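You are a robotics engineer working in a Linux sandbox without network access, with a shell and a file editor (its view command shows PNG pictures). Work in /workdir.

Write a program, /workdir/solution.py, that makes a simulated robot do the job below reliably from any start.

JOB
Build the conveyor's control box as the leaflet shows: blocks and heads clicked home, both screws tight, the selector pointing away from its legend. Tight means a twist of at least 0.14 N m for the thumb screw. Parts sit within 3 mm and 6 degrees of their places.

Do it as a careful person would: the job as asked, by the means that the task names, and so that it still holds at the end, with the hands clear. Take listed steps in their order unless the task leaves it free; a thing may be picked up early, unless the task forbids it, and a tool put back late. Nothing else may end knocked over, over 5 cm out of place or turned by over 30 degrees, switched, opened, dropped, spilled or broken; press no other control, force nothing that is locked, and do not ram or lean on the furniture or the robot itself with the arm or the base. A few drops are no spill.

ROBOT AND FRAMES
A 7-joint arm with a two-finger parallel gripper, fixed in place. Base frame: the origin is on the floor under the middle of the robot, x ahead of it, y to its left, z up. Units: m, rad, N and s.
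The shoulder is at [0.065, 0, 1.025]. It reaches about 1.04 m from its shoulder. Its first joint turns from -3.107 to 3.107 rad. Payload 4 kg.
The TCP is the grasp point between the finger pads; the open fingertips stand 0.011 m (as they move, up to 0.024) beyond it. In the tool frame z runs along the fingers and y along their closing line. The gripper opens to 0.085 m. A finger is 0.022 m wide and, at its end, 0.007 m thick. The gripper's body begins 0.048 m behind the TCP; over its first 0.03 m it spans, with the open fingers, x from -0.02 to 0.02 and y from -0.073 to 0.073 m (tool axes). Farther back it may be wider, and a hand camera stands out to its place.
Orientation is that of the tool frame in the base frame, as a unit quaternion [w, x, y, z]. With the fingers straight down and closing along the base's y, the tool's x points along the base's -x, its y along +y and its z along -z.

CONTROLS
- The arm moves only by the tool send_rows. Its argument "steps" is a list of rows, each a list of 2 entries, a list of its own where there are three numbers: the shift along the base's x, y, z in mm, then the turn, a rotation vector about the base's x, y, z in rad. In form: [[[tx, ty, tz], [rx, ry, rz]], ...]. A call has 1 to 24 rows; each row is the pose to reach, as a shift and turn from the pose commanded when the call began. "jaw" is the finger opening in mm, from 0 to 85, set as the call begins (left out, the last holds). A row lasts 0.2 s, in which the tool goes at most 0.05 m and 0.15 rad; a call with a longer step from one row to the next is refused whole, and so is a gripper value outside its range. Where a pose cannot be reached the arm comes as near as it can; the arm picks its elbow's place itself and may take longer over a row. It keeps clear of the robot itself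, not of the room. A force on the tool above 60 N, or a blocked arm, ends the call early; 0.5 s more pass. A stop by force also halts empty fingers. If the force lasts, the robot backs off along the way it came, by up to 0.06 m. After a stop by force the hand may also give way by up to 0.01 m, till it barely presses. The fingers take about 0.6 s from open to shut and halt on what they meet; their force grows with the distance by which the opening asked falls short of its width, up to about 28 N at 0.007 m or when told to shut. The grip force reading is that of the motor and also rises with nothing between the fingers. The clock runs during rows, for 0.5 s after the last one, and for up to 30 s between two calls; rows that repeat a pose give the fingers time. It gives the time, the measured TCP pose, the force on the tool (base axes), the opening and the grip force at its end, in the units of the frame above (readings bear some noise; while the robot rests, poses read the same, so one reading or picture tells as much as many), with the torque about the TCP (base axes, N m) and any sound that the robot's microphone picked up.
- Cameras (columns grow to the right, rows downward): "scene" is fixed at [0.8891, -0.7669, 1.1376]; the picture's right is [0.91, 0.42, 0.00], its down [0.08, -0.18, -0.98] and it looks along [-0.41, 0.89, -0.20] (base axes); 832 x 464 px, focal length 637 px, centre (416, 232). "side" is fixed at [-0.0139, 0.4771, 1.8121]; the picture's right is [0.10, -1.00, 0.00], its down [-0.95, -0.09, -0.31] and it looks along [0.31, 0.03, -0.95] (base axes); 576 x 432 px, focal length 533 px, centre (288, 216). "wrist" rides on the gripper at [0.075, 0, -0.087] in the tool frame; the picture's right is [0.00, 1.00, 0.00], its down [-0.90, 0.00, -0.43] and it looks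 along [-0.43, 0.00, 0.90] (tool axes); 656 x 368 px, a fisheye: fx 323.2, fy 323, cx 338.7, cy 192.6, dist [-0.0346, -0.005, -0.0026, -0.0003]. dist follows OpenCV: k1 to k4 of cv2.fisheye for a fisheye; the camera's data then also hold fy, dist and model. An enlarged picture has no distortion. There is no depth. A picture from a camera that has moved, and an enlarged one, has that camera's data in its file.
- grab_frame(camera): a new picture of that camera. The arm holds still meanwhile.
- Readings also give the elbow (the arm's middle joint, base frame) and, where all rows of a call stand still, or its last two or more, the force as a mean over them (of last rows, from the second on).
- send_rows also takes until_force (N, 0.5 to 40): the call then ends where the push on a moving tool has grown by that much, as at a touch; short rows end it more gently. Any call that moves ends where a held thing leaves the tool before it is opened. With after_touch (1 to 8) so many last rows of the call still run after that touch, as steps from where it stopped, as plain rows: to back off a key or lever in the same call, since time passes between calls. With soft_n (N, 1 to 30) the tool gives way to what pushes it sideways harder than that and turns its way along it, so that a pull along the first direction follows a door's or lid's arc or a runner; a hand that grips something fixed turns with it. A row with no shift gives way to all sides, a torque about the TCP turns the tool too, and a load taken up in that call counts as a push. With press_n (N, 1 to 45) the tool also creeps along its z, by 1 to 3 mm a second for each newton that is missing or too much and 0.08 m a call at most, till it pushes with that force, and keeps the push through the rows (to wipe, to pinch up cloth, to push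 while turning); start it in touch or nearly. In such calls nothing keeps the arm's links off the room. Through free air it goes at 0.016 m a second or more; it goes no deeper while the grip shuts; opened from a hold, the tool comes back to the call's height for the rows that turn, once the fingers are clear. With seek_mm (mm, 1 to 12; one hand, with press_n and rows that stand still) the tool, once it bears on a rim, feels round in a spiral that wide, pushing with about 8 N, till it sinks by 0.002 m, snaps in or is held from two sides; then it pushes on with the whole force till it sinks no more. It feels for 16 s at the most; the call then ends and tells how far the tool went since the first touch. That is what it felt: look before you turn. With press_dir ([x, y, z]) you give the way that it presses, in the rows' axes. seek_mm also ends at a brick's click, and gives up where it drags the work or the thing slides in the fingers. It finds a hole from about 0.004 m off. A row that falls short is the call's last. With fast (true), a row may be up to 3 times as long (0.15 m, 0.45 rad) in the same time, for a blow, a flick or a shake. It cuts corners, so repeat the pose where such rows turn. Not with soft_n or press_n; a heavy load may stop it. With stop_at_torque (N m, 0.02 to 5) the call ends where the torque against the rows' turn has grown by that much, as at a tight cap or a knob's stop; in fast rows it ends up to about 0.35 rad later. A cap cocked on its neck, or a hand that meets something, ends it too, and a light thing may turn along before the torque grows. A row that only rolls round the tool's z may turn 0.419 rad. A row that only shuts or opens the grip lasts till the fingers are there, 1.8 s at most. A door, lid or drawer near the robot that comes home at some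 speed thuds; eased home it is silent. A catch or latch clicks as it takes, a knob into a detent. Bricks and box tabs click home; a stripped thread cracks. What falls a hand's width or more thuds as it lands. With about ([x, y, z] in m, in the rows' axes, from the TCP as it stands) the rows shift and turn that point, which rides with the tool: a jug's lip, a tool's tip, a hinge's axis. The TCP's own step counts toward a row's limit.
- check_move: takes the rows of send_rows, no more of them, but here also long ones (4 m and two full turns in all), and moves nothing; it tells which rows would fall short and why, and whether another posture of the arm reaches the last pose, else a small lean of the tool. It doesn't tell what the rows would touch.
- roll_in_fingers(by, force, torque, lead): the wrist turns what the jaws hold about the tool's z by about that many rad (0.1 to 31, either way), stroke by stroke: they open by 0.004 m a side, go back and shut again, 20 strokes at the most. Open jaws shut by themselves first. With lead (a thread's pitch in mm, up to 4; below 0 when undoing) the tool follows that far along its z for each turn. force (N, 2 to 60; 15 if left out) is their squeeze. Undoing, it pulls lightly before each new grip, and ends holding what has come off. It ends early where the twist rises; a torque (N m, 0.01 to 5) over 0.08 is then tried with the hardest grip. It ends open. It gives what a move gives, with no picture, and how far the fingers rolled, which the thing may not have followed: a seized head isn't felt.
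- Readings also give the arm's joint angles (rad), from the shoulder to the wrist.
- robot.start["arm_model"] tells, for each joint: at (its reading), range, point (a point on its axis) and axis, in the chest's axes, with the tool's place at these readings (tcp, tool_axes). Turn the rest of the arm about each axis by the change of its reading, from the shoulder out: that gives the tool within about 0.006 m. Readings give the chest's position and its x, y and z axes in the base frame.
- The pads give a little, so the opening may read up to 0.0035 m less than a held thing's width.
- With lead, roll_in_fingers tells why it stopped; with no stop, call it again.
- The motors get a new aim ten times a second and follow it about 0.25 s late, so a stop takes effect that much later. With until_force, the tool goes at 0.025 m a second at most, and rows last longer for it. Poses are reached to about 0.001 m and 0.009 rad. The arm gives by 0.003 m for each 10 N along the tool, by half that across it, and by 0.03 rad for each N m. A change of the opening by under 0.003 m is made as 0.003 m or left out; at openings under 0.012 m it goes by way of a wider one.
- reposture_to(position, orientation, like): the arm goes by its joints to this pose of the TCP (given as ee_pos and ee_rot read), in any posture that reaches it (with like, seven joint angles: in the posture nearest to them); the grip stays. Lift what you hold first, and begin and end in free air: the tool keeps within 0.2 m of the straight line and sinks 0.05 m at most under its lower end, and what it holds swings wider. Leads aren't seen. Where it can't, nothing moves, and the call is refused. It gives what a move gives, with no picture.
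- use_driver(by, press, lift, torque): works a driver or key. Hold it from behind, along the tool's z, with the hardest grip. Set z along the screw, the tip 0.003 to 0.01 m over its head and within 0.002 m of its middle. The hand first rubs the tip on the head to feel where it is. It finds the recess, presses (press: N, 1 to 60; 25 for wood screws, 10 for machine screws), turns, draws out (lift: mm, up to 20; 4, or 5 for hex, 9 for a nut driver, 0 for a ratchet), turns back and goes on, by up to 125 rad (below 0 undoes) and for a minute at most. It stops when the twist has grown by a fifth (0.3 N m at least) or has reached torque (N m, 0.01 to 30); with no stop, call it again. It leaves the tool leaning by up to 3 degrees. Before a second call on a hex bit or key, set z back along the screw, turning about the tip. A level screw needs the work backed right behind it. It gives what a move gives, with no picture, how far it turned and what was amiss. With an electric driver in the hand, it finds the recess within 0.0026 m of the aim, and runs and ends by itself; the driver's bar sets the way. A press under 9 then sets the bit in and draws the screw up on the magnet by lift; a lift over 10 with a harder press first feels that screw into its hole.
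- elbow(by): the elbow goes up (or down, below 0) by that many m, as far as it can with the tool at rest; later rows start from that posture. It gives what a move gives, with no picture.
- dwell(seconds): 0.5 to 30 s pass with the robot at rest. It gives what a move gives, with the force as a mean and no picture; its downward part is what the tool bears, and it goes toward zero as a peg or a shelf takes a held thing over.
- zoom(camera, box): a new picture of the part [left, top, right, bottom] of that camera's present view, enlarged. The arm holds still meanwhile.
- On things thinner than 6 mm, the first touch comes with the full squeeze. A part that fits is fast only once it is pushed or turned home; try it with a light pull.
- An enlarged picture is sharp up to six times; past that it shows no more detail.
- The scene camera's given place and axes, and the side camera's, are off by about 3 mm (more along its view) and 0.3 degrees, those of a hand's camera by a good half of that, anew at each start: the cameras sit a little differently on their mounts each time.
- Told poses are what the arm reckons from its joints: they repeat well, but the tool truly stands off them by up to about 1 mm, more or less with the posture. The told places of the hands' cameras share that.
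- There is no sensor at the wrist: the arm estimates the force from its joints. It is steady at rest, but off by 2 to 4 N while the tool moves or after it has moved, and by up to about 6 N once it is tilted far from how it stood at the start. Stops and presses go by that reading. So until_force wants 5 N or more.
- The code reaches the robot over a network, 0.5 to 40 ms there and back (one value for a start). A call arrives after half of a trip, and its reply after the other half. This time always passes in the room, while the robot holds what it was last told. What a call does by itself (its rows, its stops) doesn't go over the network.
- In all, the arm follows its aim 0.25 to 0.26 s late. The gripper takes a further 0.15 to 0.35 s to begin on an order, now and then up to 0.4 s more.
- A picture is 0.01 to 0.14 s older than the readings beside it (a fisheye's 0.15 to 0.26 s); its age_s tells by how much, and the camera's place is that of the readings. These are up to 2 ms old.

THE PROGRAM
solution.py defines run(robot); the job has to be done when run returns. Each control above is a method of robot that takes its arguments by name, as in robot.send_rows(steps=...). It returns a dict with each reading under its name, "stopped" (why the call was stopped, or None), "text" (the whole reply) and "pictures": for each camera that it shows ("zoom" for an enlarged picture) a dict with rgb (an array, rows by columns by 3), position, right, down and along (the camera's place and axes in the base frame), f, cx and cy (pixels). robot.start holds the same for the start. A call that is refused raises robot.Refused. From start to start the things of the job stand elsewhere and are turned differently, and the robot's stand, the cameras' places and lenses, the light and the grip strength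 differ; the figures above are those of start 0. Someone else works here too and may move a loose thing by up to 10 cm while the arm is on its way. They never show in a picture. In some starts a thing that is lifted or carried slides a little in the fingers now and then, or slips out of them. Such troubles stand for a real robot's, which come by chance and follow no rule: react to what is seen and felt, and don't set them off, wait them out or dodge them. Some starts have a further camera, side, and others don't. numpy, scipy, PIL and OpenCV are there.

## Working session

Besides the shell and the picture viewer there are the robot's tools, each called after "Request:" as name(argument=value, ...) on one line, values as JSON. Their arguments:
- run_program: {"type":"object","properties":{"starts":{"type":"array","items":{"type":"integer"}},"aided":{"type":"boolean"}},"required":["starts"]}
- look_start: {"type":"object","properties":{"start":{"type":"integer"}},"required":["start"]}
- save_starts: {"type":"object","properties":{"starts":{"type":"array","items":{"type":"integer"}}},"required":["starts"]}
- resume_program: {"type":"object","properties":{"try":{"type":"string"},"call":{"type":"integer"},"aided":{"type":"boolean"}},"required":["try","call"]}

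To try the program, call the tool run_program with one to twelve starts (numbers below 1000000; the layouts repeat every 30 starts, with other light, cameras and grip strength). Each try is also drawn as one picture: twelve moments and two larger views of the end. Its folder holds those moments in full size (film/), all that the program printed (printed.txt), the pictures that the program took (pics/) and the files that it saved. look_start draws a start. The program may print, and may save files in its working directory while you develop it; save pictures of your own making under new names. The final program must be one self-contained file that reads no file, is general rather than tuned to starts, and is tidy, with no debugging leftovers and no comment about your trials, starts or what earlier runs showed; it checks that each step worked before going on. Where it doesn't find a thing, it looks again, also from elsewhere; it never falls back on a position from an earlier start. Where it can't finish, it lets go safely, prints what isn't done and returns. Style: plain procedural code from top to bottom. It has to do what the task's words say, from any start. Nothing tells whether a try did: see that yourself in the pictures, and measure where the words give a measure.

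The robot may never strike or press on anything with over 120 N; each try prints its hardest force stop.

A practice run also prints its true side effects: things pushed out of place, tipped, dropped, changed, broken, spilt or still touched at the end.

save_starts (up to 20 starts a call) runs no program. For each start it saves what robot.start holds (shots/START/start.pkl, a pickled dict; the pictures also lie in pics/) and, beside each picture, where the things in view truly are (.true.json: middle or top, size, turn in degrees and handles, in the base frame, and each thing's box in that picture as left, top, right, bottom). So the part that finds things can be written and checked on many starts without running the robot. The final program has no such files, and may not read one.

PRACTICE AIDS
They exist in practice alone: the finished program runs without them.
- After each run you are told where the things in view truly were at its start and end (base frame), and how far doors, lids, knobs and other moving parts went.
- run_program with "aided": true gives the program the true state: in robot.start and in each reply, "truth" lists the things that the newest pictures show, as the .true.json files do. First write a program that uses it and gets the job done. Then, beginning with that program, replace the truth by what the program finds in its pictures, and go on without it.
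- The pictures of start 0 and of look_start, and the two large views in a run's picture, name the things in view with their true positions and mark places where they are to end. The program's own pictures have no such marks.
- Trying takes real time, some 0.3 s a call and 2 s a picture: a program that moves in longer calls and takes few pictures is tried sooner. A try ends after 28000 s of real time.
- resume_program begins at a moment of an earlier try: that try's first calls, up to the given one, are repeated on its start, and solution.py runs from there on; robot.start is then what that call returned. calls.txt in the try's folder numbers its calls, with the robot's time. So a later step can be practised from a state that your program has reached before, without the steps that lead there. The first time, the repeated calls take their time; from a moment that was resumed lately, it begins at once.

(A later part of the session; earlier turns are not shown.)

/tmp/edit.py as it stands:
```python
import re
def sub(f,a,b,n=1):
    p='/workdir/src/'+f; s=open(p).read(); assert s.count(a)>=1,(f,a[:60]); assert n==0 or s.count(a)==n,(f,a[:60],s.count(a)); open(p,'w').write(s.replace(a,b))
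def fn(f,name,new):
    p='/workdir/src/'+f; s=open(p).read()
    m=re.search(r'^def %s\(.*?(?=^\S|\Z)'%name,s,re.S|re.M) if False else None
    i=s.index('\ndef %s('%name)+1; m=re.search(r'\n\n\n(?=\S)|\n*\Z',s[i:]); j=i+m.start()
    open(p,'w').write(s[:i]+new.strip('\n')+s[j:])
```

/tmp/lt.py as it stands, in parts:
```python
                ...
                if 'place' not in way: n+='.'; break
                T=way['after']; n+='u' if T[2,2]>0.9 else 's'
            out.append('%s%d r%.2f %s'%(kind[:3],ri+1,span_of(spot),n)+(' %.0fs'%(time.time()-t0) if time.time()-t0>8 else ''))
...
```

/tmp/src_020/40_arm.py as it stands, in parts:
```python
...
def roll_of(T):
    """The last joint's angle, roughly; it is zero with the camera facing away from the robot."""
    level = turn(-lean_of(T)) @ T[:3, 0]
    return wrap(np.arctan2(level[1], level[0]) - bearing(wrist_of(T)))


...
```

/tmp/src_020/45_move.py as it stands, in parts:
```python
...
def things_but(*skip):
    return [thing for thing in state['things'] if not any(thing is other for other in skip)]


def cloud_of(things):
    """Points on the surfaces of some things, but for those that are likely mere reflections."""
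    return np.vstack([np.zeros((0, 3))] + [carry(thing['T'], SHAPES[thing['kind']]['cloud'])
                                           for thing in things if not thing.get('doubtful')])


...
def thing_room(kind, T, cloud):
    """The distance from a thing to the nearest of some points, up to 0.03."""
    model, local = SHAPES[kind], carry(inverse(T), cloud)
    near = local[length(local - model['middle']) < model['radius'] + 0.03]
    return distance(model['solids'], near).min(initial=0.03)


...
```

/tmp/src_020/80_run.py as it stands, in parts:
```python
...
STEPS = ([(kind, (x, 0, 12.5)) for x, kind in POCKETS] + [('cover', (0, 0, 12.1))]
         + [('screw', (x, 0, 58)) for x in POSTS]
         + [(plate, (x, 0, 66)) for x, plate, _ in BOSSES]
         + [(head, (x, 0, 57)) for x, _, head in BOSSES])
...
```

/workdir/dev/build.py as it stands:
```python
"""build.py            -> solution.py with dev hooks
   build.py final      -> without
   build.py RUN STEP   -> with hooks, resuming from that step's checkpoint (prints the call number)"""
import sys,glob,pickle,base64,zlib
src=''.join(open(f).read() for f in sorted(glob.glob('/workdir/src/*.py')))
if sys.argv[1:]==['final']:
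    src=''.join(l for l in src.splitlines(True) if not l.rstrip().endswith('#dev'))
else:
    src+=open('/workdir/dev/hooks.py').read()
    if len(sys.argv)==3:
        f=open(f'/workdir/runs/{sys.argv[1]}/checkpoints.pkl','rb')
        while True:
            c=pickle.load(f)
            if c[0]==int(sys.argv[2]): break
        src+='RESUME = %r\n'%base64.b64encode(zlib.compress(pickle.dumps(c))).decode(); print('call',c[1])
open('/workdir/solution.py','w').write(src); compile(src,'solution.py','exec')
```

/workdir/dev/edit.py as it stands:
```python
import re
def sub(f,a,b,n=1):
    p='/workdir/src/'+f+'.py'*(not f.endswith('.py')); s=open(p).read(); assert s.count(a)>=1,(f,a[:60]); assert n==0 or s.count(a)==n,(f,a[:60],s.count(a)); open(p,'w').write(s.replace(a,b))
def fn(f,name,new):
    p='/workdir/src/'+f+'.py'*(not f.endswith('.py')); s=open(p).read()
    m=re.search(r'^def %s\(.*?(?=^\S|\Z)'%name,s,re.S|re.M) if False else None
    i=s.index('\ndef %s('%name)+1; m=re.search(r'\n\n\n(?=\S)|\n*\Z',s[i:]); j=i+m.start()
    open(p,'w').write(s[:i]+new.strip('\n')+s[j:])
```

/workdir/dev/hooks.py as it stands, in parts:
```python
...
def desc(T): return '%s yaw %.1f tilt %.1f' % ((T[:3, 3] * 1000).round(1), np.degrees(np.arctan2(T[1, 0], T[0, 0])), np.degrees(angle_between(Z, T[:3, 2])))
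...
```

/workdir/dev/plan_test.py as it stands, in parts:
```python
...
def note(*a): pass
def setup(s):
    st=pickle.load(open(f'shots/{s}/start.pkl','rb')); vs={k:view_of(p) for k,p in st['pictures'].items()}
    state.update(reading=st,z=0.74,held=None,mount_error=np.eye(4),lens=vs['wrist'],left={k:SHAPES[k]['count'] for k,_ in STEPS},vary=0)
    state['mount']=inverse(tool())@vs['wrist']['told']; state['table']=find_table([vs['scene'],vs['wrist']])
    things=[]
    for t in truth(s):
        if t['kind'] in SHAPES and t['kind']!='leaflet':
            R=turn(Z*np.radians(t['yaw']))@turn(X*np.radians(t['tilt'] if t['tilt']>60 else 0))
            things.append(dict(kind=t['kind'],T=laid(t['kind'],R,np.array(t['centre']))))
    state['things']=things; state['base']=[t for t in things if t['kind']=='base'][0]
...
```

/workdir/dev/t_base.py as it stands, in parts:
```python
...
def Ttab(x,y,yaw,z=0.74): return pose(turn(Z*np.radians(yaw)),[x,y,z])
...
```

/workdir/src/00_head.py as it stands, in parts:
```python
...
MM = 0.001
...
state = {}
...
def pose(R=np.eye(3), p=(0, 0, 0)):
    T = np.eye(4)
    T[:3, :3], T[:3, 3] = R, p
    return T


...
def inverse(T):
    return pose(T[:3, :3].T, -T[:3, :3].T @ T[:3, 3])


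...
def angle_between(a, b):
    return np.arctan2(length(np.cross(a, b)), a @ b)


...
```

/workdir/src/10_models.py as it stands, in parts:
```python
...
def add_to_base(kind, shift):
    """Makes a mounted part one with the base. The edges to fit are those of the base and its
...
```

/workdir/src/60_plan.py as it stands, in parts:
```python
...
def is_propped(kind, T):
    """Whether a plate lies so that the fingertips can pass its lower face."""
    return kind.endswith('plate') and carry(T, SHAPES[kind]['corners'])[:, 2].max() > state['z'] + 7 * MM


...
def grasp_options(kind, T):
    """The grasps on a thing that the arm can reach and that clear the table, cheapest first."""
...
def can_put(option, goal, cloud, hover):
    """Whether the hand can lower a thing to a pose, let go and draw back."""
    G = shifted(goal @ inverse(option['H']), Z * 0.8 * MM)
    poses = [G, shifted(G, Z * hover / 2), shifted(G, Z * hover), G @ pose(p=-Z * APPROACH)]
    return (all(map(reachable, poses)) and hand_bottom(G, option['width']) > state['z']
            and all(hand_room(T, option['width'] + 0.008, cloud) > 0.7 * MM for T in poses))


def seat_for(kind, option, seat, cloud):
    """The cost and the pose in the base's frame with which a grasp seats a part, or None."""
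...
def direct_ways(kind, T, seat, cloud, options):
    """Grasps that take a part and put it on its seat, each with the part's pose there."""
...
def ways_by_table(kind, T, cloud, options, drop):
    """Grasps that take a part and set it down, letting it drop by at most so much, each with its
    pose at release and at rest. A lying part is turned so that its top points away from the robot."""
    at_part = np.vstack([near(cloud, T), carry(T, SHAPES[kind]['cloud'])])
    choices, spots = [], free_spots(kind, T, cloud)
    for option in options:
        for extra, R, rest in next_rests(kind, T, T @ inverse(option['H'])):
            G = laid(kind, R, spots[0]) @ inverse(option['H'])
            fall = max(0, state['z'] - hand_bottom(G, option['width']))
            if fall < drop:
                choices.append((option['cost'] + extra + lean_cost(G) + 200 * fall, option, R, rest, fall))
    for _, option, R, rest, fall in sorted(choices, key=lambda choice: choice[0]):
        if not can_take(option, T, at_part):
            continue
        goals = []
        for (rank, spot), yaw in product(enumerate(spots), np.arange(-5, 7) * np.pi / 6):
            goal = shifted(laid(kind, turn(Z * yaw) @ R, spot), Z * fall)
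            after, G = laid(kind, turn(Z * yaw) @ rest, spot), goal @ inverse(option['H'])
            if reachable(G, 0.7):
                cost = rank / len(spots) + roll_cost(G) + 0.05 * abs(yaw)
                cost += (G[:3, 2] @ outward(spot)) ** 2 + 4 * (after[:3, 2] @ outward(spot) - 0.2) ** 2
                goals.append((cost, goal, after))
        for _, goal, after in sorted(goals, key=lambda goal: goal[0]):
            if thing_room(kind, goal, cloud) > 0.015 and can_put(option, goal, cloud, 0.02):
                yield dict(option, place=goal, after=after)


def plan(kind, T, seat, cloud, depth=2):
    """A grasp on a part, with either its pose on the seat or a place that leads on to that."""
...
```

```bash
cd /workdir; export OPENBLAS_NUM_THREADS=1; sed -i "s/T=way\['after'\]; n+=/T=way['after']; (i>=2) and print(desc(T),way['width'],round(way['cost'],2),len(grasp_options(kind,T)),is_propped(kind,T),sum(can_take(o,T,np.vstack([near(cloud,T),carry(T,SHAPES[kind]['cloud'])])) for o in grasp_options(kind,T)[:30]),[round(roll_of(T@inverse(o['H'])),2) for o in grasp_options(kind,T)[:6]],[seat_for(kind,o,seat,cloud) is not None for o in grasp_options(kind,T)[:6]]); n+=/" /tmp/lt.py; timeout 500 python3 /tmp/lt.py 1 0 3 2>&1 | cut -c1-220
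```

```text
0 gre1 r0.72 su. | gre2 r0.75 u. | whi1 r0.67 u. | whi2 r0.71 u. | yel1 r0.50 u. | yel2 r0.51 u.
[  6.72 570.91 740.  ] yaw 100.89 tilt 0.0 0.047 0.3 176 False 30 [np.float64(0.11), np.float64(0.1), np.float64(0.11), np.float64(0.11), np.float64(0.1), np.float64(0.11)] [False, False, False, False, False, False]
[  6.72 570.91 740.  ] yaw 100.89 tilt 0.0 0.047 0.3 176 False 30 [np.float64(0.11), np.float64(0.1), np.float64(0.11), np.float64(0.11), np.float64(0.1), np.float64(0.11)] [False, False, False, False, False, False]
[  6.72 570.91 740.  ] yaw 100.89 tilt 0.0 0.047 0.3 176 False 30 [np.float64(0.11), np.float64(0.1), np.float64(0.11), np.float64(0.11), np.float64(0.1), np.float64(0.11)] [False, False, False, False, False, False]
[  6.72 570.91 740.  ] yaw 100.89 tilt 0.0 0.047 0.3 176 False 30 [np.float64(0.11), np.float64(0.1), np.float64(0.11), np.float64(0.11), np.float64(0.1), np.float64(0.11)] [False, False, False, False, False, False]
3 gre1 r0.69 u. | gre2 r0.47 u. | whi1 r0.72 u. | whi2 r0.68 su. | yel1 r0.75 u. | yel2 r0.62 uuuuuu 32s
```

```bash
cd /workdir; export OPENBLAS_NUM_THREADS=1; cat > /tmp/e7.py <<'E'
exec(open('/workdir/dev/edit.py').read())
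sub('60_plan','''                goals.append((cost, goal, after))
        for _, goal, after in sorted(goals, key=lambda goal: goal[0]):
            if thing_room(kind, goal, cloud) > 0.015 and can_put(option, goal, cloud, 0.02):
                yield dict(option, place=goal, after=after)
''','''                goals.append((cost, yaw, goal, after))
        for _, yaw, goal, after in sorted(goals, key=lambda goal: goal[0]):
            if (yaw not in offered and thing_room(kind, goal, cloud) > 0.015
                    and can_put(option, goal, cloud, 0.02)):
                offered.add(yaw)
                yield dict(option, place=goal, after=after)
''')
sub('60_plan',"        goals = []\n","        goals, offered = [], set()\n")
E
python3 /tmp/e7.py; sed -i "s/^def setup(s):/def setup(s):\n    state['vary']=0/" dev/plan_test.py; grep -n "vary" dev/plan_test.py | head -2
(timeout 570 python3 /tmp/lt.py 1 0 3; timeout 400 python3 dev/lying_test.py 5 2 7 14 ) 2>&1 | cut -c1-330 &
timeout 570 python3 dev/plan_test.py 22 24 27 29 26 9 14 18 2>&1 | cut -c1-260; wait
```

```text
4:    state['vary']=0
6:    state.update(reading=st,z=0.74,held=None,mount_error=np.eye(4),lens=vs['wrist'],left={k:SHAPES[k]['count'] for k,_ in STEPS},vary=0)
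22 11 [0.35 0.6 ] 18s 
24 11 [0.358 0.595] 19s green block r0.80 lean27 c0.9 P 1s
27 11 [0.355 0.595] 22s screw r0.39 lean0 c0.2  3s; selector head r0.43 lean0 c0.5  3s
29 11 [0.357 0.605] 20s screw r0.49 lean0 c0.2  3s; button head r0.52 lean0 c0.4  3s
26 11 [0.371 0.605] 22s screw r0.64 lean53 c2.7 P 5s; button head r0.44 lean0 c0.4  3s
9 11 [0.357 0.608] 21s terminal block r0.83 lean34 c1.8 P 1s
14 11 [0.35  0.595] 14s cover NONE r=0.79; green plate r0.88 lean34 c2.8 P 0s; white plate r0.82 lean27 c3.0 P 0s
18 11 [0.354 0.612] 17s red block r0.85 lean27 c1.4 P 1s; terminal block r0.77 lean14 c0.9 P 1s
0 gre1 r0.72 su. | gre2 r0.75 u. | whi1 r0.67 u. | whi2 r0.71 u. | yel1 r0.50 u. | yel2 r0.51 u.
[  6.72 570.91 740.  ] yaw 100.89 tilt 0.0 0.047 0.3 176 False 30 [np.float64(0.11), np.float64(0.1), np.float64(0.11), np.float64(0.11), np.float64(0.1), np.float64(0.11)] [False, False, False, False, False, False]
[  6.72 570.91 740.  ] yaw 100.89 tilt 0.0 0.047 0.3 176 False 30 [np.float64(0.11), np.float64(0.1), np.float64(0.11), np.float64(0.11), np.float64(0.1), np.float64(0.11)] [False, False, False, False, False, False]
[  6.72 570.91 740.  ] yaw 100.89 tilt 0.0 0.047 0.3 176 False 30 [np.float64(0.11), np.float64(0.1), np.float64(0.11), np.float64(0.11), np.float64(0.1), np.float64(0.11)] [False, False, False, False, False, False]
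[  6.72 570.91 740.  ] yaw 100.89 tilt 0.0 0.047 0.3 176 False 30 [np.float64(0.11), np.float64(0.1), np.float64(0.11), np.float64(0.11), np.float64(0.1), np.float64(0.11)] [False, False, False, False, False, False]
3 gre1 r0.69 u. | gre2 r0.47 u. | whi1 r0.72 u. | whi2 r0.68 su. | yel1 r0.75 u. | yel2 r0.62 uuuuuu 39s
2 gre1 r0.69 su. | gre2 r0.76 X | lam1 r0.80 su. | lam2 r0.36 su. | ter1 r0.39 u. | ter2 r0.66 u. | ter3 r0.41 su. | scr1 r0.65 s. | scr2 r0.72 s. | but1 r0.49 u. | but2 r0.65 su. 12s | sel1 r0.75 su. 12s | sel2 r0.63 u. | sel3 r0.73 u. | sel4 r0.77 u. | mus1 r0.72 u. | mus2 r0.66 su. 18s
7 gre1 r0.64 su. | gre2 r0.49 u. | lam1 r0.70 su. | lam2 r0.74 X | ter1 r0.61 u. | ter2 r0.60 u. | ter3 r0.63 su. | scr1 r0.41 . | scr2 r0.71 s. | but1 r0.77 s. | but2 r0.70 su. 10s | sel1 r0.47 u. | sel2 r0.55 su. 10s | sel3 r0.52 u. | sel4 r0.70 u. | mus1 r0.53 u. | mus2 r0.72 su. 11s
14 gre1 r0.64 u. | gre2 r0.76 su. | lam1 r0.66 u. | lam2 r0.79 su. | ter1 r0.69 u. | ter2 r0.73 u. | ter3 r0.43 su. | scr1 r0.71 . | scr2 r0.50 s. | but1 r0.76 u. | but2 r0.74 su. 11s | sel1 r0.76 u. | sel2 r0.53 su. 20s | sel3 r0.73 u. 10s | sel4 r0.75 u. 9s | mus1 r0.54 u. 13s | mus2 r0.68 su. 24s
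```

```bash
cd /workdir; export OPENBLAS_NUM_THREADS=1; cat > /tmp/lt2.py <<'E'
exec(open('dev/plan_test.py').read().split("if __name__=='__main__':\n  bare")[0])
setup(3)
for kind,seat in STEPS:
    seat=np.array(seat)*MM; c=[t for t in state['things'] if t['kind']==kind]
    if c: state['things']=things_but(c[0])
    if kind=='yellow plate': break
    add_to_base(kind,seat)
cloud=cloud_of(state['things']); print(desc(state['base']['T']))
T=Ttab(0.00672,0.57091,100.89); o=grasp_options(kind,T)
print({(round(x['width'],3),round(roll_of(T@inverse(x['H'])),1),round(roll_of(state['base']['T']@pose(p=seat)@inverse(x['H'])),1),seat_for(kind,x,seat,cloud) is not None) for x in o if angle_between(x['H'][:3,2],-Z)<0.05})
for w in islice(ways_by_table(kind,T,cloud,o,2*MM),12): print(desc(w['after']),plan(kind,w['after'],seat,cloud,0) is not None)
E
python3 /tmp/lt2.py 2>&1 | sed 's/np.float64//g' | cut -c1-250
```

```text
[320. 471. 740.] yaw -125.00 tilt 0.0
{(0.047, (0.1), (3.0), False), (0.04, (-1.5), (1.4), False), (0.04, (1.7), (-1.7), False)}
[  6.72 570.91 740.  ] yaw 100.89 tilt 0.0 False
[  6.93 573.75 740.  ] yaw 70.89 tilt 0.0 True
[  7.97 568.35 740.  ] yaw 130.89 tilt 0.0 True
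[  8.52 576.11 740.  ] yaw 40.89 tilt 0.0 True
[ 10.32 566.75 740.  ] yaw 160.89 tilt 0.0 True
[ 11.09 577.35 740.  ] yaw 10.89 tilt 0.0 True
[ 13.16 566.55 740.  ] yaw -169.11 tilt 0.0 True
[ 13.92 577.15 740.  ] yaw -19.11 tilt 0.0 True
[ 15.72 567.79 740.  ] yaw -139.11 tilt 0.0 True
[ 16.28 575.55 740.  ] yaw -49.11 tilt 0.0 True
[ 17.32 570.15 740.  ] yaw -109.11 tilt 0.0 True
[ 73.67 572.69 740.  ] yaw -79.11 tilt 0.0 True
```

```bash
cd /workdir; export OPENBLAS_NUM_THREADS=1; cat > /tmp/e8.py <<'E'
exec(open('/workdir/dev/edit.py').read())
fn('60_plan','plan','''
def plan(kind, T, seat, cloud, depth=2):
    """A grasp on a part, with either its pose on the seat or a place that leads on to that."""
    options, propped = grasp_options(kind, T), is_propped(kind, T)
    wanted = 0 if propped else 1 if depth < 2 else 8
    ways = list(islice(direct_ways(kind, T, seat, cloud, options), wanted))
    if ways or depth == 0:
        return min(ways, key=lambda way: way['cost'], default=None)
    ways = list(islice(ways_by_table(kind, T, cloud, options, (6 if propped else 2) * MM), 3 * depth))
    for further, way in product(range(depth), ways):
        if plan(kind, way['after'], seat, cloud, further):
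            return way
    return ways[0] if ways and depth == 2 else None
''')
E
python3 /tmp/e8.py; 
(timeout 570 python3 /tmp/lt.py 1 0 3) 2>&1 | cut -c1-330 &
timeout 570 python3 dev/lying_test.py 5 2 7 14 2>&1 | cut -c1-360; wait; python3 dev/build.py; rm -rf /tmp/src_022; cp -r src /tmp/src_022
```

```text
0 gre1 r0.72 su. 9s | gre2 r0.75 u. | whi1 r0.67 u. | whi2 r0.71 u. | yel1 r0.50 u. | yel2 r0.51 u.
3 gre1 r0.69 u. | gre2 r0.47 u. | whi1 r0.72 u. | whi2 r0.68 su. 9s | yel1 r0.75 u. | yel2 r0.62 u.
2 gre1 r0.69 su. 8s | gre2 r0.76 X | lam1 r0.80 su. 9s | lam2 r0.36 su. 9s | ter1 r0.39 u. | ter2 r0.66 u. | ter3 r0.41 su. 13s | scr1 r0.65 s. | scr2 r0.72 s. | but1 r0.49 u. 10s | but2 r0.65 su. 33s | sel1 r0.75 su. 32s | sel2 r0.63 u. 10s | sel3 r0.73 u. 11s | sel4 r0.77 u. 9s | mus1 r0.72 u. 11s | mus2 r0.66 su. 39s
7 gre1 r0.64 su. | gre2 r0.49 u. | lam1 r0.70 su. 8s | lam2 r0.74 X | ter1 r0.61 u. | ter2 r0.60 u. | ter3 r0.63 su. 10s | scr1 r0.41 . | scr2 r0.71 s. 8s | but1 r0.77 s. | but2 r0.70 su. 26s | sel1 r0.47 u. 10s | sel2 r0.55 su. 28s | sel3 r0.52 u. 10s | sel4 r0.70 u. 10s | mus1 r0.53 u. 11s | mus2 r0.72 su. 29s
```

Request:
run_program(starts=[21,12,22,24,27,29,36,45,46,50,53,58])

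```text
start 21: the program ran to its end; ended at 1319 s after 565 calls; force stops 0; side effects: none; picture: runs/022_start21/film.png
truly, at the start (base frame, m): control box base middle [0.525, 0.104, 0.771], turned -88.0 degrees; control box cover middle [0.619, -0.273, 0.769], turned -76.0 degrees; green legend plate middle [0.494, 0.286, 0.742], turned -176.0 degrees; white legend plate middle [0.68, 0.364, 0.745], turned 141.0 degrees; yellow legend plate middle [0.28, 0.431, 0.742], turned -51.0 degrees; green contact block middle [0.319, 0.248, 0.756], turned -156.0 degrees; lamp block middle [0.389, 0.186, 0.756], turned 67.0 degrees; green contact block middle [0.308, 0.182, 0.756], turned 29.0 degrees; green contact block middle [0.355, 0.135, 0.756], turned -93.0 degrees; red contact block middle [0.488, 0.362, 0.756], turned -128.0 degrees; red contact block middle [0.537, 0.505, 0.756], turned -175.0 degrees; terminal block middle [0.359, 0.538, 0.754], turned 148.0 degrees; thumb screw middle [0.563, -0.118, 0.754], turned 28.0 degrees; thumb screw middle [0.446, 0.091, 0.754], turned -45.0 degrees; green button head middle [0.432, 0.028, 0.754], turned -99.0 degrees; selector head middle [0.288, -0.226, 0.761], turned -23.0 degrees
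truly, at the end (base frame, m): control box base middle [0.525, 0.105, 0.771], turned -88.0 degrees; control box cover middle [0.525, 0.094, 0.781], turned -89.0 degrees; green legend plate middle [0.519, 0.152, 0.808], turned -89.0 degrees; white legend plate middle [0.52, 0.104, 0.808], turned -89.0 degrees; yellow legend plate middle [0.521, 0.057, 0.808], turned -89.0 degrees; green contact block middle [0.523, 0.164, 0.769], turned -89.0 degrees; lamp block middle [0.524, 0.142, 0.769], turned 91.0 degrees; green contact block middle [0.525, 0.094, 0.769], turned 91.0 degrees; green contact block middle [0.525, 0.116, 0.769], turned -89.0 degrees; red contact block middle [0.526, 0.068, 0.769], turned -88.0 degrees; red contact block middle [0.527, 0.046, 0.769], turned -89.0 degrees; terminal block middle [0.527, 0.025, 0.766], turned 92.0 degrees; thumb screw middle [0.528, 0.008, 0.807], turned 35.0 degrees; thumb screw middle [0.522, 0.202, 0.807], turned -49.0 degrees; green button head middle [0.524, 0.153, 0.811], turned -96.0 degrees; selector head middle [0.525, 0.105, 0.818], turned -89.0 degrees
Trying again: the selector head has been moved
The box is built.

start 12: the program ran to its end; ended at 1275 s after 582 calls; force stops 0; side effects: none; picture: runs/022_start12/film.png
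truly, at the start (base frame, m): control box base middle [0.394, 0.316, 0.771], turned 34.0 degrees; control box cover middle [0.531, 0.08, 0.769], turned -30.0 degrees; green legend plate middle [0.069, 0.79, 0.742], turned 118.0 degrees; white legend plate middle [0.222, 0.393, 0.742], turned -75.0 degrees; yellow legend plate middle [-0.006, 0.697, 0.742], turned -29.0 degrees; green contact block middle [0.312, 0.593, 0.756], turned 30.0 degrees; lamp block middle [0.526, 0.445, 0.756], turned -35.0 degrees; green contact block middle [0.378, 0.455, 0.756], turned 78.0 degrees; green contact block middle [0.275, 0.502, 0.756], turned -17.0 degrees; red contact block middle [0.358, 0.557, 0.756], turned -90.0 degrees; red contact block middle [0.016, 0.573, 0.756], turned 37.0 degrees; terminal block middle [0.204, 0.562, 0.754], turned 132.0 degrees; thumb screw middle [0.402, 0.527, 0.754], turned 94.0 degrees; thumb screw middle [0.712, 0.333, 0.754], turned 63.0 degrees; green button head middle [0.584, 0.4, 0.754], turned 93.0 degrees; selector head middle [0.557, 0.306, 0.761], turned -131.0 degrees
truly, at the end (base frame, m): control box base middle [0.394, 0.316, 0.771], turned 34.0 degrees; control box cover middle [0.403, 0.322, 0.781], turned 34.0 degrees; green legend plate middle [0.357, 0.285, 0.808], turned 34.0 degrees; white legend plate middle [0.397, 0.312, 0.808], turned 34.0 degrees; yellow legend plate middle [0.438, 0.339, 0.808], turned 34.0 degrees; green contact block middle [0.403, 0.322, 0.769], turned 34.0 degrees; lamp block middle [0.363, 0.296, 0.769], turned 34.0 degrees; green contact block middle [0.345, 0.283, 0.769], turned 34.0 degrees; green contact block middle [0.385, 0.31, 0.769], turned 34.0 degrees; red contact block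 middle [0.443, 0.349, 0.769], turned -146.0 degrees; red contact block middle [0.425, 0.337, 0.769], turned 34.0 degrees; thumb screw middle [0.313, 0.262, 0.807], turned 72.0 degrees; thumb screw middle [0.475, 0.37, 0.807], turned 49.0 degrees; green button head middle [0.354, 0.29, 0.811], turned 178.0 degrees; selector head middle [0.394, 0.316, 0.818], turned 35.0 degrees; red mushroom head middle [0.435, 0.343, 0.821], turned -12.0 degrees
The box is built.

start 22: the program ran to its end; ended at 1605 s after 662 calls; force stops 0; side effects: none; picture: runs/022_start22/film.png
truly, at the start (base frame, m): control box base middle [0.531, 0.057, 0.771], turned -90.0 degrees; control box cover middle [0.643, -0.124, 0.769], turned 80.0 degrees; green legend plate middle [0.419, 0.132, 0.742], turned 36.0 degrees; white legend plate middle [0.414, 0.448, 0.742], turned 91.0 degrees; yellow legend plate middle [0.618, 0.169, 0.742], turned -178.0 degrees; green contact block middle [0.513, 0.46, 0.756], turned -137.0 degrees; lamp block middle [0.41, 0.36, 0.756], turned -172.0 degrees; green contact block middle [0.347, 0.139, 0.756], turned 141.0 degrees; green contact block middle [0.357, -0.028, 0.756], turned 143.0 degrees; red contact block middle [0.484, -0.116, 0.756], turned 48.0 degrees; red contact block middle [0.53, 0.327, 0.756], turned -126.0 degrees; terminal block middle [0.372, 0.284, 0.754], turned 151.0 degrees; thumb screw middle [0.407, -0.082, 0.754], turned 59.0 degrees; thumb screw middle [0.558, -0.158, 0.754], turned 121.0 degrees; green button head middle [0.416, -0.314, 0.754], turned 30.0 degrees; selector head middle [0.501, -0.485, 0.761], turned -55.0 degrees
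truly, at the end (base frame, m): control box base middle [0.531, 0.056, 0.771], turned -90.0 degrees; control box cover middle [0.531, 0.045, 0.781], turned -90.0 degrees; green legend plate middle [0.526, 0.104, 0.808], turned -90.0 degrees; white legend plate middle [0.526, 0.056, 0.808], turned -90.0 degrees; yellow legend plate middle [0.526, 0.008, 0.808], turned -90.0 degrees; green contact block middle [0.531, 0.067, 0.769], turned -90.0 degrees; lamp block middle [0.531, 0.093, 0.769], turned -89.0 degrees; green contact block middle [0.531, 0.115, 0.769], turned -90.0 degrees; red contact block middle [0.531, 0.019, 0.769], turned 90.0 degrees; red contact block middle [0.532, -0.003, 0.769], turned 90.0 degrees; terminal block middle [0.532, -0.024, 0.766], turned 90.0 degrees; thumb screw middle [0.531, 0.153, 0.807], turned 53.0 degrees; thumb screw middle [0.532, -0.041, 0.807], turned 112.0 degrees; green button head middle [0.531, 0.104, 0.811], turned 61.0 degrees; selector head middle [0.531, 0.056, 0.818], turned -91.0 degrees; red mushroom head middle [0.531, 0.008, 0.82], turned -92.0 degrees
Trying again: stopped in row 5: the held thing left the tool; the commanded pose is now the measured one
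Trying again: stopped in row 5: the held thing left the tool; the commanded pose is now the measured one
The box is built.

start 24: the program ran to its end; ended at 1253 s after 564 calls; force stops 0; side effects: none; picture: runs/022_start24/film.png
truly, at the start (base frame, m): control box base middle [0.502, 0.11, 0.771], turned -89.0 degrees; control box cover middle [0.639, -0.187, 0.769], turned 71.0 degrees; green legend plate middle [0.605, 0.178, 0.742], turned 179.0 degrees; white legend plate middle [0.37, 0.404, 0.742], turned 15.0 degrees; yellow legend plate middle [0.619, 0.258, 0.742], turned -110.0 degrees; green contact block middle [0.763, 0.386, 0.756], turned 73.0 degrees; lamp block middle [0.465, 0.51, 0.756], turned 31.0 degrees; green contact block middle [0.522, 0.496, 0.756], turned 74.0 degrees; green contact block middle [0.41, 0.223, 0.756], turned 13.0 degrees; red contact block middle [0.365, 0.271, 0.756], turned -143.0 degrees; red contact block middle [0.693, 0.321, 0.756], turned 85.0 degrees; terminal block middle [0.506, 0.377, 0.754], turned -118.0 degrees; thumb screw middle [0.393, 0.061, 0.754], turned 87.0 degrees; thumb screw middle [0.378, 0.102, 0.754], turned -4.0 degrees; green button head middle [0.638, 0.04, 0.754], turned 65.0 degrees; selector head middle [0.417, -0.084, 0.761], turned -172.0 degrees
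truly, at the end (base frame, m): control box base middle [0.503, 0.11, 0.771], turned -89.0 degrees; control box cover middle [0.504, 0.099, 0.781], turned -89.0 degrees; green legend plate middle [0.497, 0.158, 0.808], turned -89.0 degrees; white legend plate middle [0.497, 0.11, 0.808], turned -89.0 degrees; yellow legend plate middle [0.498, 0.062, 0.808], turned -89.0 degrees; green contact block middle [0.503, 0.121, 0.769], turned 91.0 degrees; lamp block middle [0.502, 0.147, 0.769], turned 91.0 degrees; green contact block middle [0.502, 0.169, 0.769], turned 91.0 degrees; green contact block middle [0.503, 0.099, 0.769], turned 91.0 degrees; red contact block middle [0.504, 0.073, 0.769], turned -90.0 degrees; red contact block middle [0.504, 0.051, 0.769], turned 90.0 degrees; terminal block middle [0.504, 0.03, 0.766], turned -89.0 degrees; thumb screw middle [0.505, 0.013, 0.807], turned 64.0 degrees; thumb screw middle [0.501, 0.207, 0.807], turned -57.0 degrees; green button head middle [0.502, 0.158, 0.811], turned 60.0 degrees; selector head middle [0.503, 0.11, 0.818], turned -91.0 degrees
The box is built.

start 27: the program ran to its end; ended at 1335 s after 603 calls; force stops 0; side effects: none; picture: runs/022_start27/film.png
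truly, at the start (base frame, m): control box base middle [0.537, 0.088, 0.771], turned -92.0 degrees; control box cover middle [0.653, -0.254, 0.769], turned -109.0 degrees; green legend plate middle [0.542, 0.288, 0.742], turned 22.0 degrees; white legend plate middle [0.517, 0.457, 0.742], turned -13.0 degrees; yellow legend plate middle [0.691, 0.334, 0.742], turned 133.0 degrees; green contact block middle [0.592, 0.561, 0.756], turned -18.0 degrees; lamp block middle [0.655, 0.121, 0.756], turned -149.0 degrees; green contact block middle [0.45, 0.211, 0.756], turned -59.0 degrees; green contact block middle [0.381, 0.236, 0.756], turned -68.0 degrees; red contact block middle [0.374, 0.517, 0.756], turned 17.0 degrees; red contact block middle [0.356, 0.418, 0.756], turned 61.0 degrees; terminal block middle [0.704, 0.155, 0.754], turned 128.0 degrees; thumb screw middle [0.441, 0.031, 0.754], turned -133.0 degrees; thumb screw middle [0.445, 0.078, 0.754], turned 65.0 degrees; green button head middle [0.551, -0.201, 0.754], turned 176.0 degrees; selector head middle [0.352, -0.309, 0.761], turned 160.0 degrees
truly, at the end (base frame, m): control box base middle [0.537, 0.089, 0.771], turned -92.0 degrees; control box cover middle [0.537, 0.078, 0.781], turned -92.0 degrees; green legend plate middle [0.533, 0.137, 0.808], turned -93.0 degrees; white legend plate middle [0.532, 0.089, 0.808], turned -92.0 degrees; yellow legend plate middle [0.53, 0.041, 0.808], turned -93.0 degrees; green contact block middle [0.539, 0.148, 0.769], turned -92.0 degrees; lamp block middle [0.539, 0.126, 0.769], turned -93.0 degrees; green contact block middle [0.537, 0.078, 0.769], turned 88.0 degrees; green contact block middle [0.538, 0.1, 0.769], turned -93.0 degrees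; red contact block middle [0.536, 0.052, 0.769], turned 88.0 degrees; red contact block middle [0.535, 0.03, 0.769], turned 87.0 degrees; terminal block middle [0.534, 0.009, 0.766], turned -92.0 degrees; thumb screw middle [0.533, -0.008, 0.807], turned -164.0 degrees; thumb screw middle [0.541, 0.186, 0.807], turned 54.0 degrees; green button head middle [0.539, 0.137, 0.811], turned -167.0 degrees; selector head middle [0.537, 0.089, 0.818], turned -90.0 degrees
Trying again: stopped in row 15: the held thing left the tool; the commanded pose is now the measured one
The box is built.

start 29: the program ran to its end; ended at 1322 s after 596 calls; force stops 0; side effects: none; picture: runs/022_start29/film.png
truly, at the start (base frame, m): control box base middle [0.386, 0.361, 0.771], turned -49.0 degrees; control box cover middle [0.687, 0.193, 0.769], turned -40.0 degrees; green legend plate middle [0.02, 0.687, 0.742], turned 35.0 degrees; white legend plate middle [0.219, 0.634, 0.758], turned 69.0 degrees; yellow legend plate middle [0.169, 0.567, 0.742], turned 3.0 degrees; green contact block middle [0.331, 0.544, 0.756], turned 48.0 degrees; lamp block middle [0.425, 0.484, 0.756], turned -44.0 degrees; green contact block middle [0.336, 0.248, 0.756], turned 17.0 degrees; green contact block middle [0.177, 0.305, 0.756], turned -21.0 degrees; red contact block middle [0.048, 0.601, 0.756], turned 43.0 degrees; red contact block middle [0.231, 0.289, 0.756], turned -158.0 degrees; terminal block middle [0.101, 0.384, 0.754], turned 121.0 degrees; thumb screw middle [0.551, 0.047, 0.754], turned -107.0 degrees; thumb screw middle [0.531, 0.383, 0.754], turned -152.0 degrees; green button head middle [0.581, -0.008, 0.754], turned -48.0 degrees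; selector head middle [0.641, 0.13, 0.761], turned 157.0 degrees
truly, at the end (base frame, m): control box base middle [0.385, 0.361, 0.771], turned -49.0 degrees; control box cover middle [0.393, 0.352, 0.781], turned -49.0 degrees; green legend plate middle [0.35, 0.393, 0.808], turned -49.0 degrees; white legend plate middle [0.381, 0.357, 0.808], turned -49.0 degrees; yellow legend plate middle [0.412, 0.32, 0.808], turned -50.0 degrees; green contact block middle [0.347, 0.405, 0.769], turned 131.0 degrees; lamp block middle [0.361, 0.389, 0.769], turned -49.0 degrees; green contact block middle [0.393, 0.352, 0.769], turned 130.0 degrees; green contact block middle [0.378, 0.369, 0.769], turned -49.0 degrees; red contact block middle [0.424, 0.316, 0.769], turned 131.0 degrees; red contact block middle [0.41, 0.333, 0.769], turned -49.0 degrees; terminal block middle [0.438, 0.3, 0.766], turned -49.0 degrees; thumb screw middle [0.322, 0.434, 0.807], turned -71.0 degrees; thumb screw middle [0.449, 0.287, 0.807], turned 174.0 degrees; green button head middle [0.354, 0.397, 0.811], turned -19.0 degrees; selector head middle [0.386, 0.36, 0.818], turned -47.0 degrees
Trying again: the green plate has been moved
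The box is built.

start 36: the program ran to its end; ended at 1225 s after 549 calls; force stops 0; side effects: none; picture: runs/022_start36/film.png
truly, at the start (base frame, m): control box base middle [0.381, 0.437, 0.771], turned -45.0 degrees; control box cover middle [0.657, 0.241, 0.769], turned -44.0 degrees; green legend plate middle [0.442, 0.518, 0.742], turned -79.0 degrees; white legend plate middle [0.201, 0.522, 0.742], turned -55.0 degrees; yellow legend plate middle [0.053, 0.735, 0.742], turned 96.0 degrees; green contact block middle [0.022, 0.541, 0.756], turned -105.0 degrees; lamp block middle [0.346, 0.362, 0.756], turned 126.0 degrees; green contact block middle [0.177, 0.608, 0.756], turned 158.0 degrees; green contact block middle [0.482, 0.554, 0.756], turned -139.0 degrees; red contact block middle [0.367, 0.654, 0.756], turned 57.0 degrees; red contact block middle [0.158, 0.471, 0.756], turned 141.0 degrees; terminal block middle [0.087, 0.469, 0.754], turned 15.0 degrees; thumb screw middle [0.464, 0.169, 0.754], turned -118.0 degrees; thumb screw middle [0.294, 0.323, 0.754], turned 176.0 degrees; green button head middle [0.686, -0.002, 0.754], turned -178.0 degrees; selector head middle [0.544, 0.393, 0.761], turned -30.0 degrees
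truly, at the end (base frame, m): control box base middle [0.38, 0.437, 0.771], turned -45.0 degrees; control box cover middle [0.388, 0.429, 0.781], turned -45.0 degrees; green legend plate middle [0.343, 0.467, 0.808], turned -45.0 degrees; white legend plate middle [0.377, 0.433, 0.808], turned -45.0 degrees; yellow legend plate middle [0.411, 0.399, 0.808], turned -45.0 degrees; green contact block middle [0.373, 0.445, 0.769], turned -45.0 degrees; lamp block middle [0.354, 0.463, 0.769], turned 135.0 degrees; green contact block middle [0.388, 0.429, 0.769], turned 135.0 degrees; green contact block middle [0.339, 0.478, 0.769], turned -45.0 degrees; red contact block middle [0.406, 0.411, 0.769], turned 135.0 degrees; red contact block middle [0.422, 0.395, 0.769], turned 135.0 degrees; terminal block middle [0.437, 0.38, 0.766], turned 135.0 degrees; thumb screw middle [0.312, 0.505, 0.807], turned -83.0 degrees; thumb screw middle [0.449, 0.368, 0.807], turned 159.0 degrees; green button head middle [0.347, 0.471, 0.811], turned -123.0 degrees; selector head middle [0.381, 0.437, 0.818], turned -46.0 degrees
Trying again: stopped in row 6: the held thing left the tool; the commanded pose is now the measured one
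The box is built.

start 45: the program ran to its end; ended at 1440 s after 613 calls; force stops 0; side effects: none; picture: runs/022_start45/film.png
truly, at the start (base frame, m): control box base middle [0.28, 0.38, 0.771], turned 36.0 degrees; control box cover middle [0.612, 0.261, 0.769], turned -45.0 degrees; green legend plate middle [0.051, 0.554, 0.742], turned -54.0 degrees; white legend plate middle [0.22, 0.737, 0.742], turned 119.0 degrees; yellow legend plate middle [0.206, 0.476, 0.742], turned -46.0 degrees; green contact block middle [0.34, 0.57, 0.756], turned 154.0 degrees; lamp block middle [0.163, 0.534, 0.756], turned -17.0 degrees; green contact block middle [0.002, 0.474, 0.756], turned 69.0 degrees; green contact block middle [0.094, 0.603, 0.756], turned 60.0 degrees; red contact block middle [0.017, 0.654, 0.756], turned -53.0 degrees; red contact block middle [0.114, 0.375, 0.756], turned -168.0 degrees; terminal block middle [0.382, 0.561, 0.754], turned -48.0 degrees; thumb screw middle [0.647, 0.129, 0.754], turned -171.0 degrees; thumb screw middle [0.409, 0.357, 0.754], turned 46.0 degrees; green button head middle [0.358, 0.304, 0.754], turned -168.0 degrees; selector head middle [0.775, 0.137, 0.761], turned 154.0 degrees
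truly, at the end (base frame, m): control box base middle [0.281, 0.38, 0.771], turned 36.0 degrees; control box cover middle [0.29, 0.387, 0.781], turned 36.0 degrees; green legend plate middle [0.245, 0.348, 0.808], turned 36.0 degrees; white legend plate middle [0.284, 0.376, 0.808], turned 35.0 degrees; yellow legend plate middle [0.323, 0.404, 0.808], turned 36.0 degrees; green contact block middle [0.29, 0.387, 0.769], turned 36.0 degrees; lamp block middle [0.251, 0.358, 0.769], turned -144.0 degrees; green contact block middle [0.233, 0.345, 0.769], turned 36.0 degrees; green contact block middle [0.272, 0.374, 0.769], turned 36.0 degrees; red contact block middle [0.328, 0.415, 0.769], turned -144.0 degrees; red contact block middle [0.311, 0.402, 0.769], turned -144.0 degrees; terminal block middle [0.345, 0.427, 0.766], turned -144.0 degrees; thumb screw middle [0.202, 0.323, 0.807], turned -159.0 degrees; thumb screw middle [0.359, 0.437, 0.807], turned 5.0 degrees; green button head middle [0.242, 0.352, 0.811], turned -99.0 degrees; selector head middle [0.281, 0.38, 0.818], turned 36.0 degrees
Trying again: the white plate is not in the fingers
Trying again: stopped in row 5: the held thing left the tool; the commanded pose is now the measured one
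The box is built.

start 46: the program ran to its end; ended at 1430 s after 633 calls; force stops 0; side effects: none; picture: runs/022_start46/film.png
truly, at the start (base frame, m): control box base middle [0.312, 0.517, 0.771], turned 131.0 degrees; control box cover middle [0.653, 0.395, 0.769], turned -36.0 degrees; green legend plate middle [0.154, 0.521, 0.742], turned -8.0 degrees; white legend plate middle [0.346, 0.639, 0.742], turned 162.0 degrees; yellow legend plate middle [0.063, 0.635, 0.742], turned 33.0 degrees; green contact block middle [0.415, 0.686, 0.756], turned -137.0 degrees; lamp block middle [0.4, 0.576, 0.756], turned -123.0 degrees; green contact block middle [0.489, 0.392, 0.756], turned 37.0 degrees; green contact block middle [0.46, 0.638, 0.756], turned -10.0 degrees; red contact block middle [0.143, 0.64, 0.756], turned 60.0 degrees; red contact block middle [0.311, 0.826, 0.756], turned -159.0 degrees; terminal block middle [0.026, 0.766, 0.754], turned -10.0 degrees; thumb screw middle [0.296, 0.328, 0.754], turned -101.0 degrees; thumb screw middle [0.66, 0.253, 0.754], turned -67.0 degrees; green button head middle [0.439, 0.317, 0.754], turned -82.0 degrees; selector head middle [0.505, 0.127, 0.761], turned 21.0 degrees
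truly, at the end (base frame, m): control box base middle [0.312, 0.517, 0.771], turned 131.0 degrees; control box cover middle [0.305, 0.525, 0.781], turned 131.0 degrees; green legend plate middle [0.348, 0.484, 0.808], turned 131.0 degrees; white legend plate middle [0.317, 0.52, 0.808], turned 131.0 degrees; yellow legend plate middle [0.285, 0.556, 0.808], turned 131.0 degrees; green contact block middle [0.32, 0.508, 0.769], turned -49.0 degrees; lamp block middle [0.337, 0.489, 0.769], turned -49.0 degrees; green contact block middle [0.305, 0.525, 0.769], turned 131.0 degrees; green contact block middle [0.351, 0.472, 0.769], turned -49.0 degrees; red contact block middle [0.274, 0.561, 0.769], turned 131.0 degrees; red contact block middle [0.288, 0.544, 0.769], turned -49.0 degrees; terminal block middle [0.26, 0.577, 0.766], turned 131.0 degrees; thumb screw middle [0.249, 0.59, 0.807], turned -123.0 degrees; thumb screw middle [0.376, 0.444, 0.807], turned -69.0 degrees; green button head middle [0.344, 0.48, 0.811], turned -66.0 degrees; selector head middle [0.313, 0.516, 0.818], turned 129.0 degrees
Trying again: the cover has been moved
The box is built.

start 50: the program ran to its end; ended at 1522 s after 660 calls; force stops 0; side effects: none; picture: runs/022_start50/film.png
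truly, at the start (base frame, m): control box base middle [0.309, 0.329, 0.771], turned 132.0 degrees; control box cover middle [0.737, 0.213, 0.769], turned 96.0 degrees; green legend plate middle [0.027, 0.597, 0.742], turned 146.0 degrees; white legend plate middle [0.249, 0.695, 0.742], turned -150.0 degrees; yellow legend plate middle [0.172, 0.724, 0.751], turned -50.0 degrees; green contact block middle [0.308, 0.643, 0.756], turned -176.0 degrees; lamp block middle [0.185, 0.471, 0.756], turned 64.0 degrees; green contact block middle [0.328, 0.439, 0.756], turned 38.0 degrees; green contact block middle [0.43, 0.403, 0.756], turned 88.0 degrees; red contact block middle [0.071, 0.421, 0.756], turned -155.0 degrees; red contact block middle [0.095, 0.465, 0.756], turned -122.0 degrees; terminal block middle [0.136, 0.582, 0.754], turned 163.0 degrees; thumb screw middle [0.404, 0.108, 0.754], turned -81.0 degrees; thumb screw middle [0.505, 0.296, 0.754], turned -71.0 degrees; green button head middle [0.541, 0.245, 0.754], turned -110.0 degrees; selector head middle [0.482, 0.058, 0.761], turned 76.0 degrees
truly, at the end (base frame, m): control box base middle [0.31, 0.33, 0.771], turned 132.0 degrees; control box cover middle [0.302, 0.338, 0.781], turned 132.0 degrees; green legend plate middle [0.346, 0.298, 0.808], turned 132.0 degrees; white legend plate middle [0.314, 0.333, 0.808], turned 132.0 degrees; yellow legend plate middle [0.282, 0.369, 0.808], turned 132.0 degrees; green contact block middle [0.349, 0.286, 0.769], turned -48.0 degrees; lamp block middle [0.335, 0.302, 0.769], turned 132.0 degrees; green contact block middle [0.317, 0.321, 0.769], turned 132.0 degrees; green contact block middle [0.303, 0.338, 0.769], turned 132.0 degrees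; red contact block middle [0.285, 0.357, 0.769], turned -48.0 degrees; red contact block middle [0.27, 0.373, 0.769], turned -48.0 degrees; terminal block middle [0.256, 0.389, 0.766], turned 132.0 degrees; thumb screw middle [0.375, 0.258, 0.807], turned -114.0 degrees; thumb screw middle [0.245, 0.402, 0.807], turned 8.0 degrees; green button head middle [0.342, 0.294, 0.811], turned -87.0 degrees; selector head middle [0.31, 0.33, 0.818], turned 131.0 degrees
Trying again: the screw is not in the fingers
The box is built.

start 53: the program ran to its end; ended at 1349 s after 589 calls; force stops 0; side effects: none; picture: runs/022_start53/film.png
truly, at the start (base frame, m): control box base middle [0.53, 0.045, 0.771], turned -83.0 degrees; control box cover middle [0.664, -0.281, 0.769], turned -86.0 degrees; green legend plate middle [0.464, 0.289, 0.742], turned -172.0 degrees; white legend plate middle [0.434, 0.491, 0.742], turned -45.0 degrees; yellow legend plate middle [0.667, 0.273, 0.755], turned -50.0 degrees; green contact block middle [0.414, 0.149, 0.756], turned -33.0 degrees; lamp block middle [0.373, 0.016, 0.756], turned 151.0 degrees; green contact block middle [0.635, 0.091, 0.756], turned -8.0 degrees; green contact block middle [0.523, 0.247, 0.756], turned 111.0 degrees; red contact block middle [0.728, 0.35, 0.756], turned -15.0 degrees; red contact block middle [0.533, 0.302, 0.756], turned -128.0 degrees; terminal block middle [0.356, 0.174, 0.754], turned 161.0 degrees; thumb screw middle [0.341, -0.318, 0.754], turned -28.0 degrees; thumb screw middle [0.438, -0.052, 0.754], turned 89.0 degrees; green button head middle [0.396, -0.259, 0.754], turned 42.0 degrees; selector head middle [0.36, -0.369, 0.761], turned 174.0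 degrees
truly, at the end (base frame, m): control box base middle [0.531, 0.045, 0.771], turned -83.0 degrees; control box cover middle [0.532, 0.034, 0.781], turned -83.0 degrees; green legend plate middle [0.52, 0.092, 0.808], turned -83.0 degrees; white legend plate middle [0.526, 0.044, 0.808], turned -83.0 degrees; yellow legend plate middle [0.532, -0.003, 0.808], turned -83.0 degrees; green contact block middle [0.532, 0.034, 0.769], turned -83.0 degrees; lamp block middle [0.527, 0.081, 0.769], turned -83.0 degrees; green contact block middle [0.53, 0.056, 0.769], turned 97.0 degrees; green contact block middle [0.524, 0.103, 0.769], turned 97.0 degrees; red contact block middle [0.535, 0.008, 0.769], turned -84.0 degrees; red contact block middle [0.538, -0.014, 0.769], turned 97.0 degrees; terminal block middle [0.54, -0.035, 0.766], turned 98.0 degrees; thumb screw middle [0.519, 0.141, 0.807], turned 20.0 degrees; thumb screw middle [0.543, -0.052, 0.807], turned 81.0 degrees; green button head middle [0.525, 0.093, 0.811], turned 74.0 degrees; selector head middle [0.531, 0.045, 0.818], turned -81.0 degrees
Trying again: the green plate is not in the fingers
The box is built.

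start 58: the program ran to its end; ended at 1569 s after 655 calls; force stops 0; side effects: none; picture: runs/022_start58/film.png
truly, at the start (base frame, m): control box base middle [0.398, 0.414, 0.771], turned -134.0 degrees; control box cover middle [0.735, 0.201, 0.769], turned -11.0 degrees; green legend plate middle [0.402, 0.552, 0.742], turned -52.0 degrees; white legend plate middle [0.284, 0.465, 0.742], turned -127.0 degrees; yellow legend plate middle [0.027, 0.619, 0.751], turned 43.0 degrees; green contact block middle [0.216, 0.328, 0.756], turned -81.0 degrees; lamp block middle [0.008, 0.505, 0.756], turned -80.0 degrees; green contact block middle [0.174, 0.357, 0.756], turned 131.0 degrees; green contact block middle [0.129, 0.42, 0.756], turned -109.0 degrees; red contact block middle [0.084, 0.388, 0.756], turned 177.0 degrees; red contact block middle [0.045, 0.454, 0.756], turned 108.0 degrees; terminal block middle [0.231, 0.422, 0.754], turned -116.0 degrees; thumb screw middle [0.548, 0.242, 0.754], turned 7.0 degrees; thumb screw middle [0.452, 0.335, 0.754], turned -167.0 degrees; green button head middle [0.543, -0.018, 0.754], turned -157.0 degrees; selector head middle [0.552, 0.399, 0.761], turned 49.0 degrees
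truly, at the end (base frame, m): control box base middle [0.398, 0.412, 0.771], turned -134.0 degrees; control box cover middle [0.39, 0.405, 0.781], turned -134.0 degrees; green legend plate middle [0.427, 0.451, 0.808], turned -134.0 degrees; white legend plate middle [0.394, 0.416, 0.808], turned -134.0 degrees; yellow legend plate middle [0.36, 0.382, 0.808], turned -134.0 degrees; green contact block middle [0.39, 0.405, 0.769], turned -134.0 degrees; lamp block middle [0.423, 0.439, 0.769], turned -134.0 degrees; green contact block middle [0.405, 0.42, 0.769], turned 46.0 degrees; green contact block middle [0.439, 0.455, 0.768], turned -134.0 degrees; red contact block middle [0.372, 0.386, 0.769], turned 46.0 degrees; red contact block middle [0.357, 0.37, 0.769], turned 46.0 degrees; terminal block middle [0.342, 0.355, 0.766], turned -134.0 degrees; thumb screw middle [0.33, 0.343, 0.807], turned 21.0 degrees; thumb screw middle [0.465, 0.482, 0.807], turned 102.0 degrees; green button head middle [0.431, 0.447, 0.811], turned -28.0 degrees; selector head middle [0.397, 0.413, 0.818], turned -135.0 degrees
Trying again: the screw is not in the fingers
The box is built.
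```

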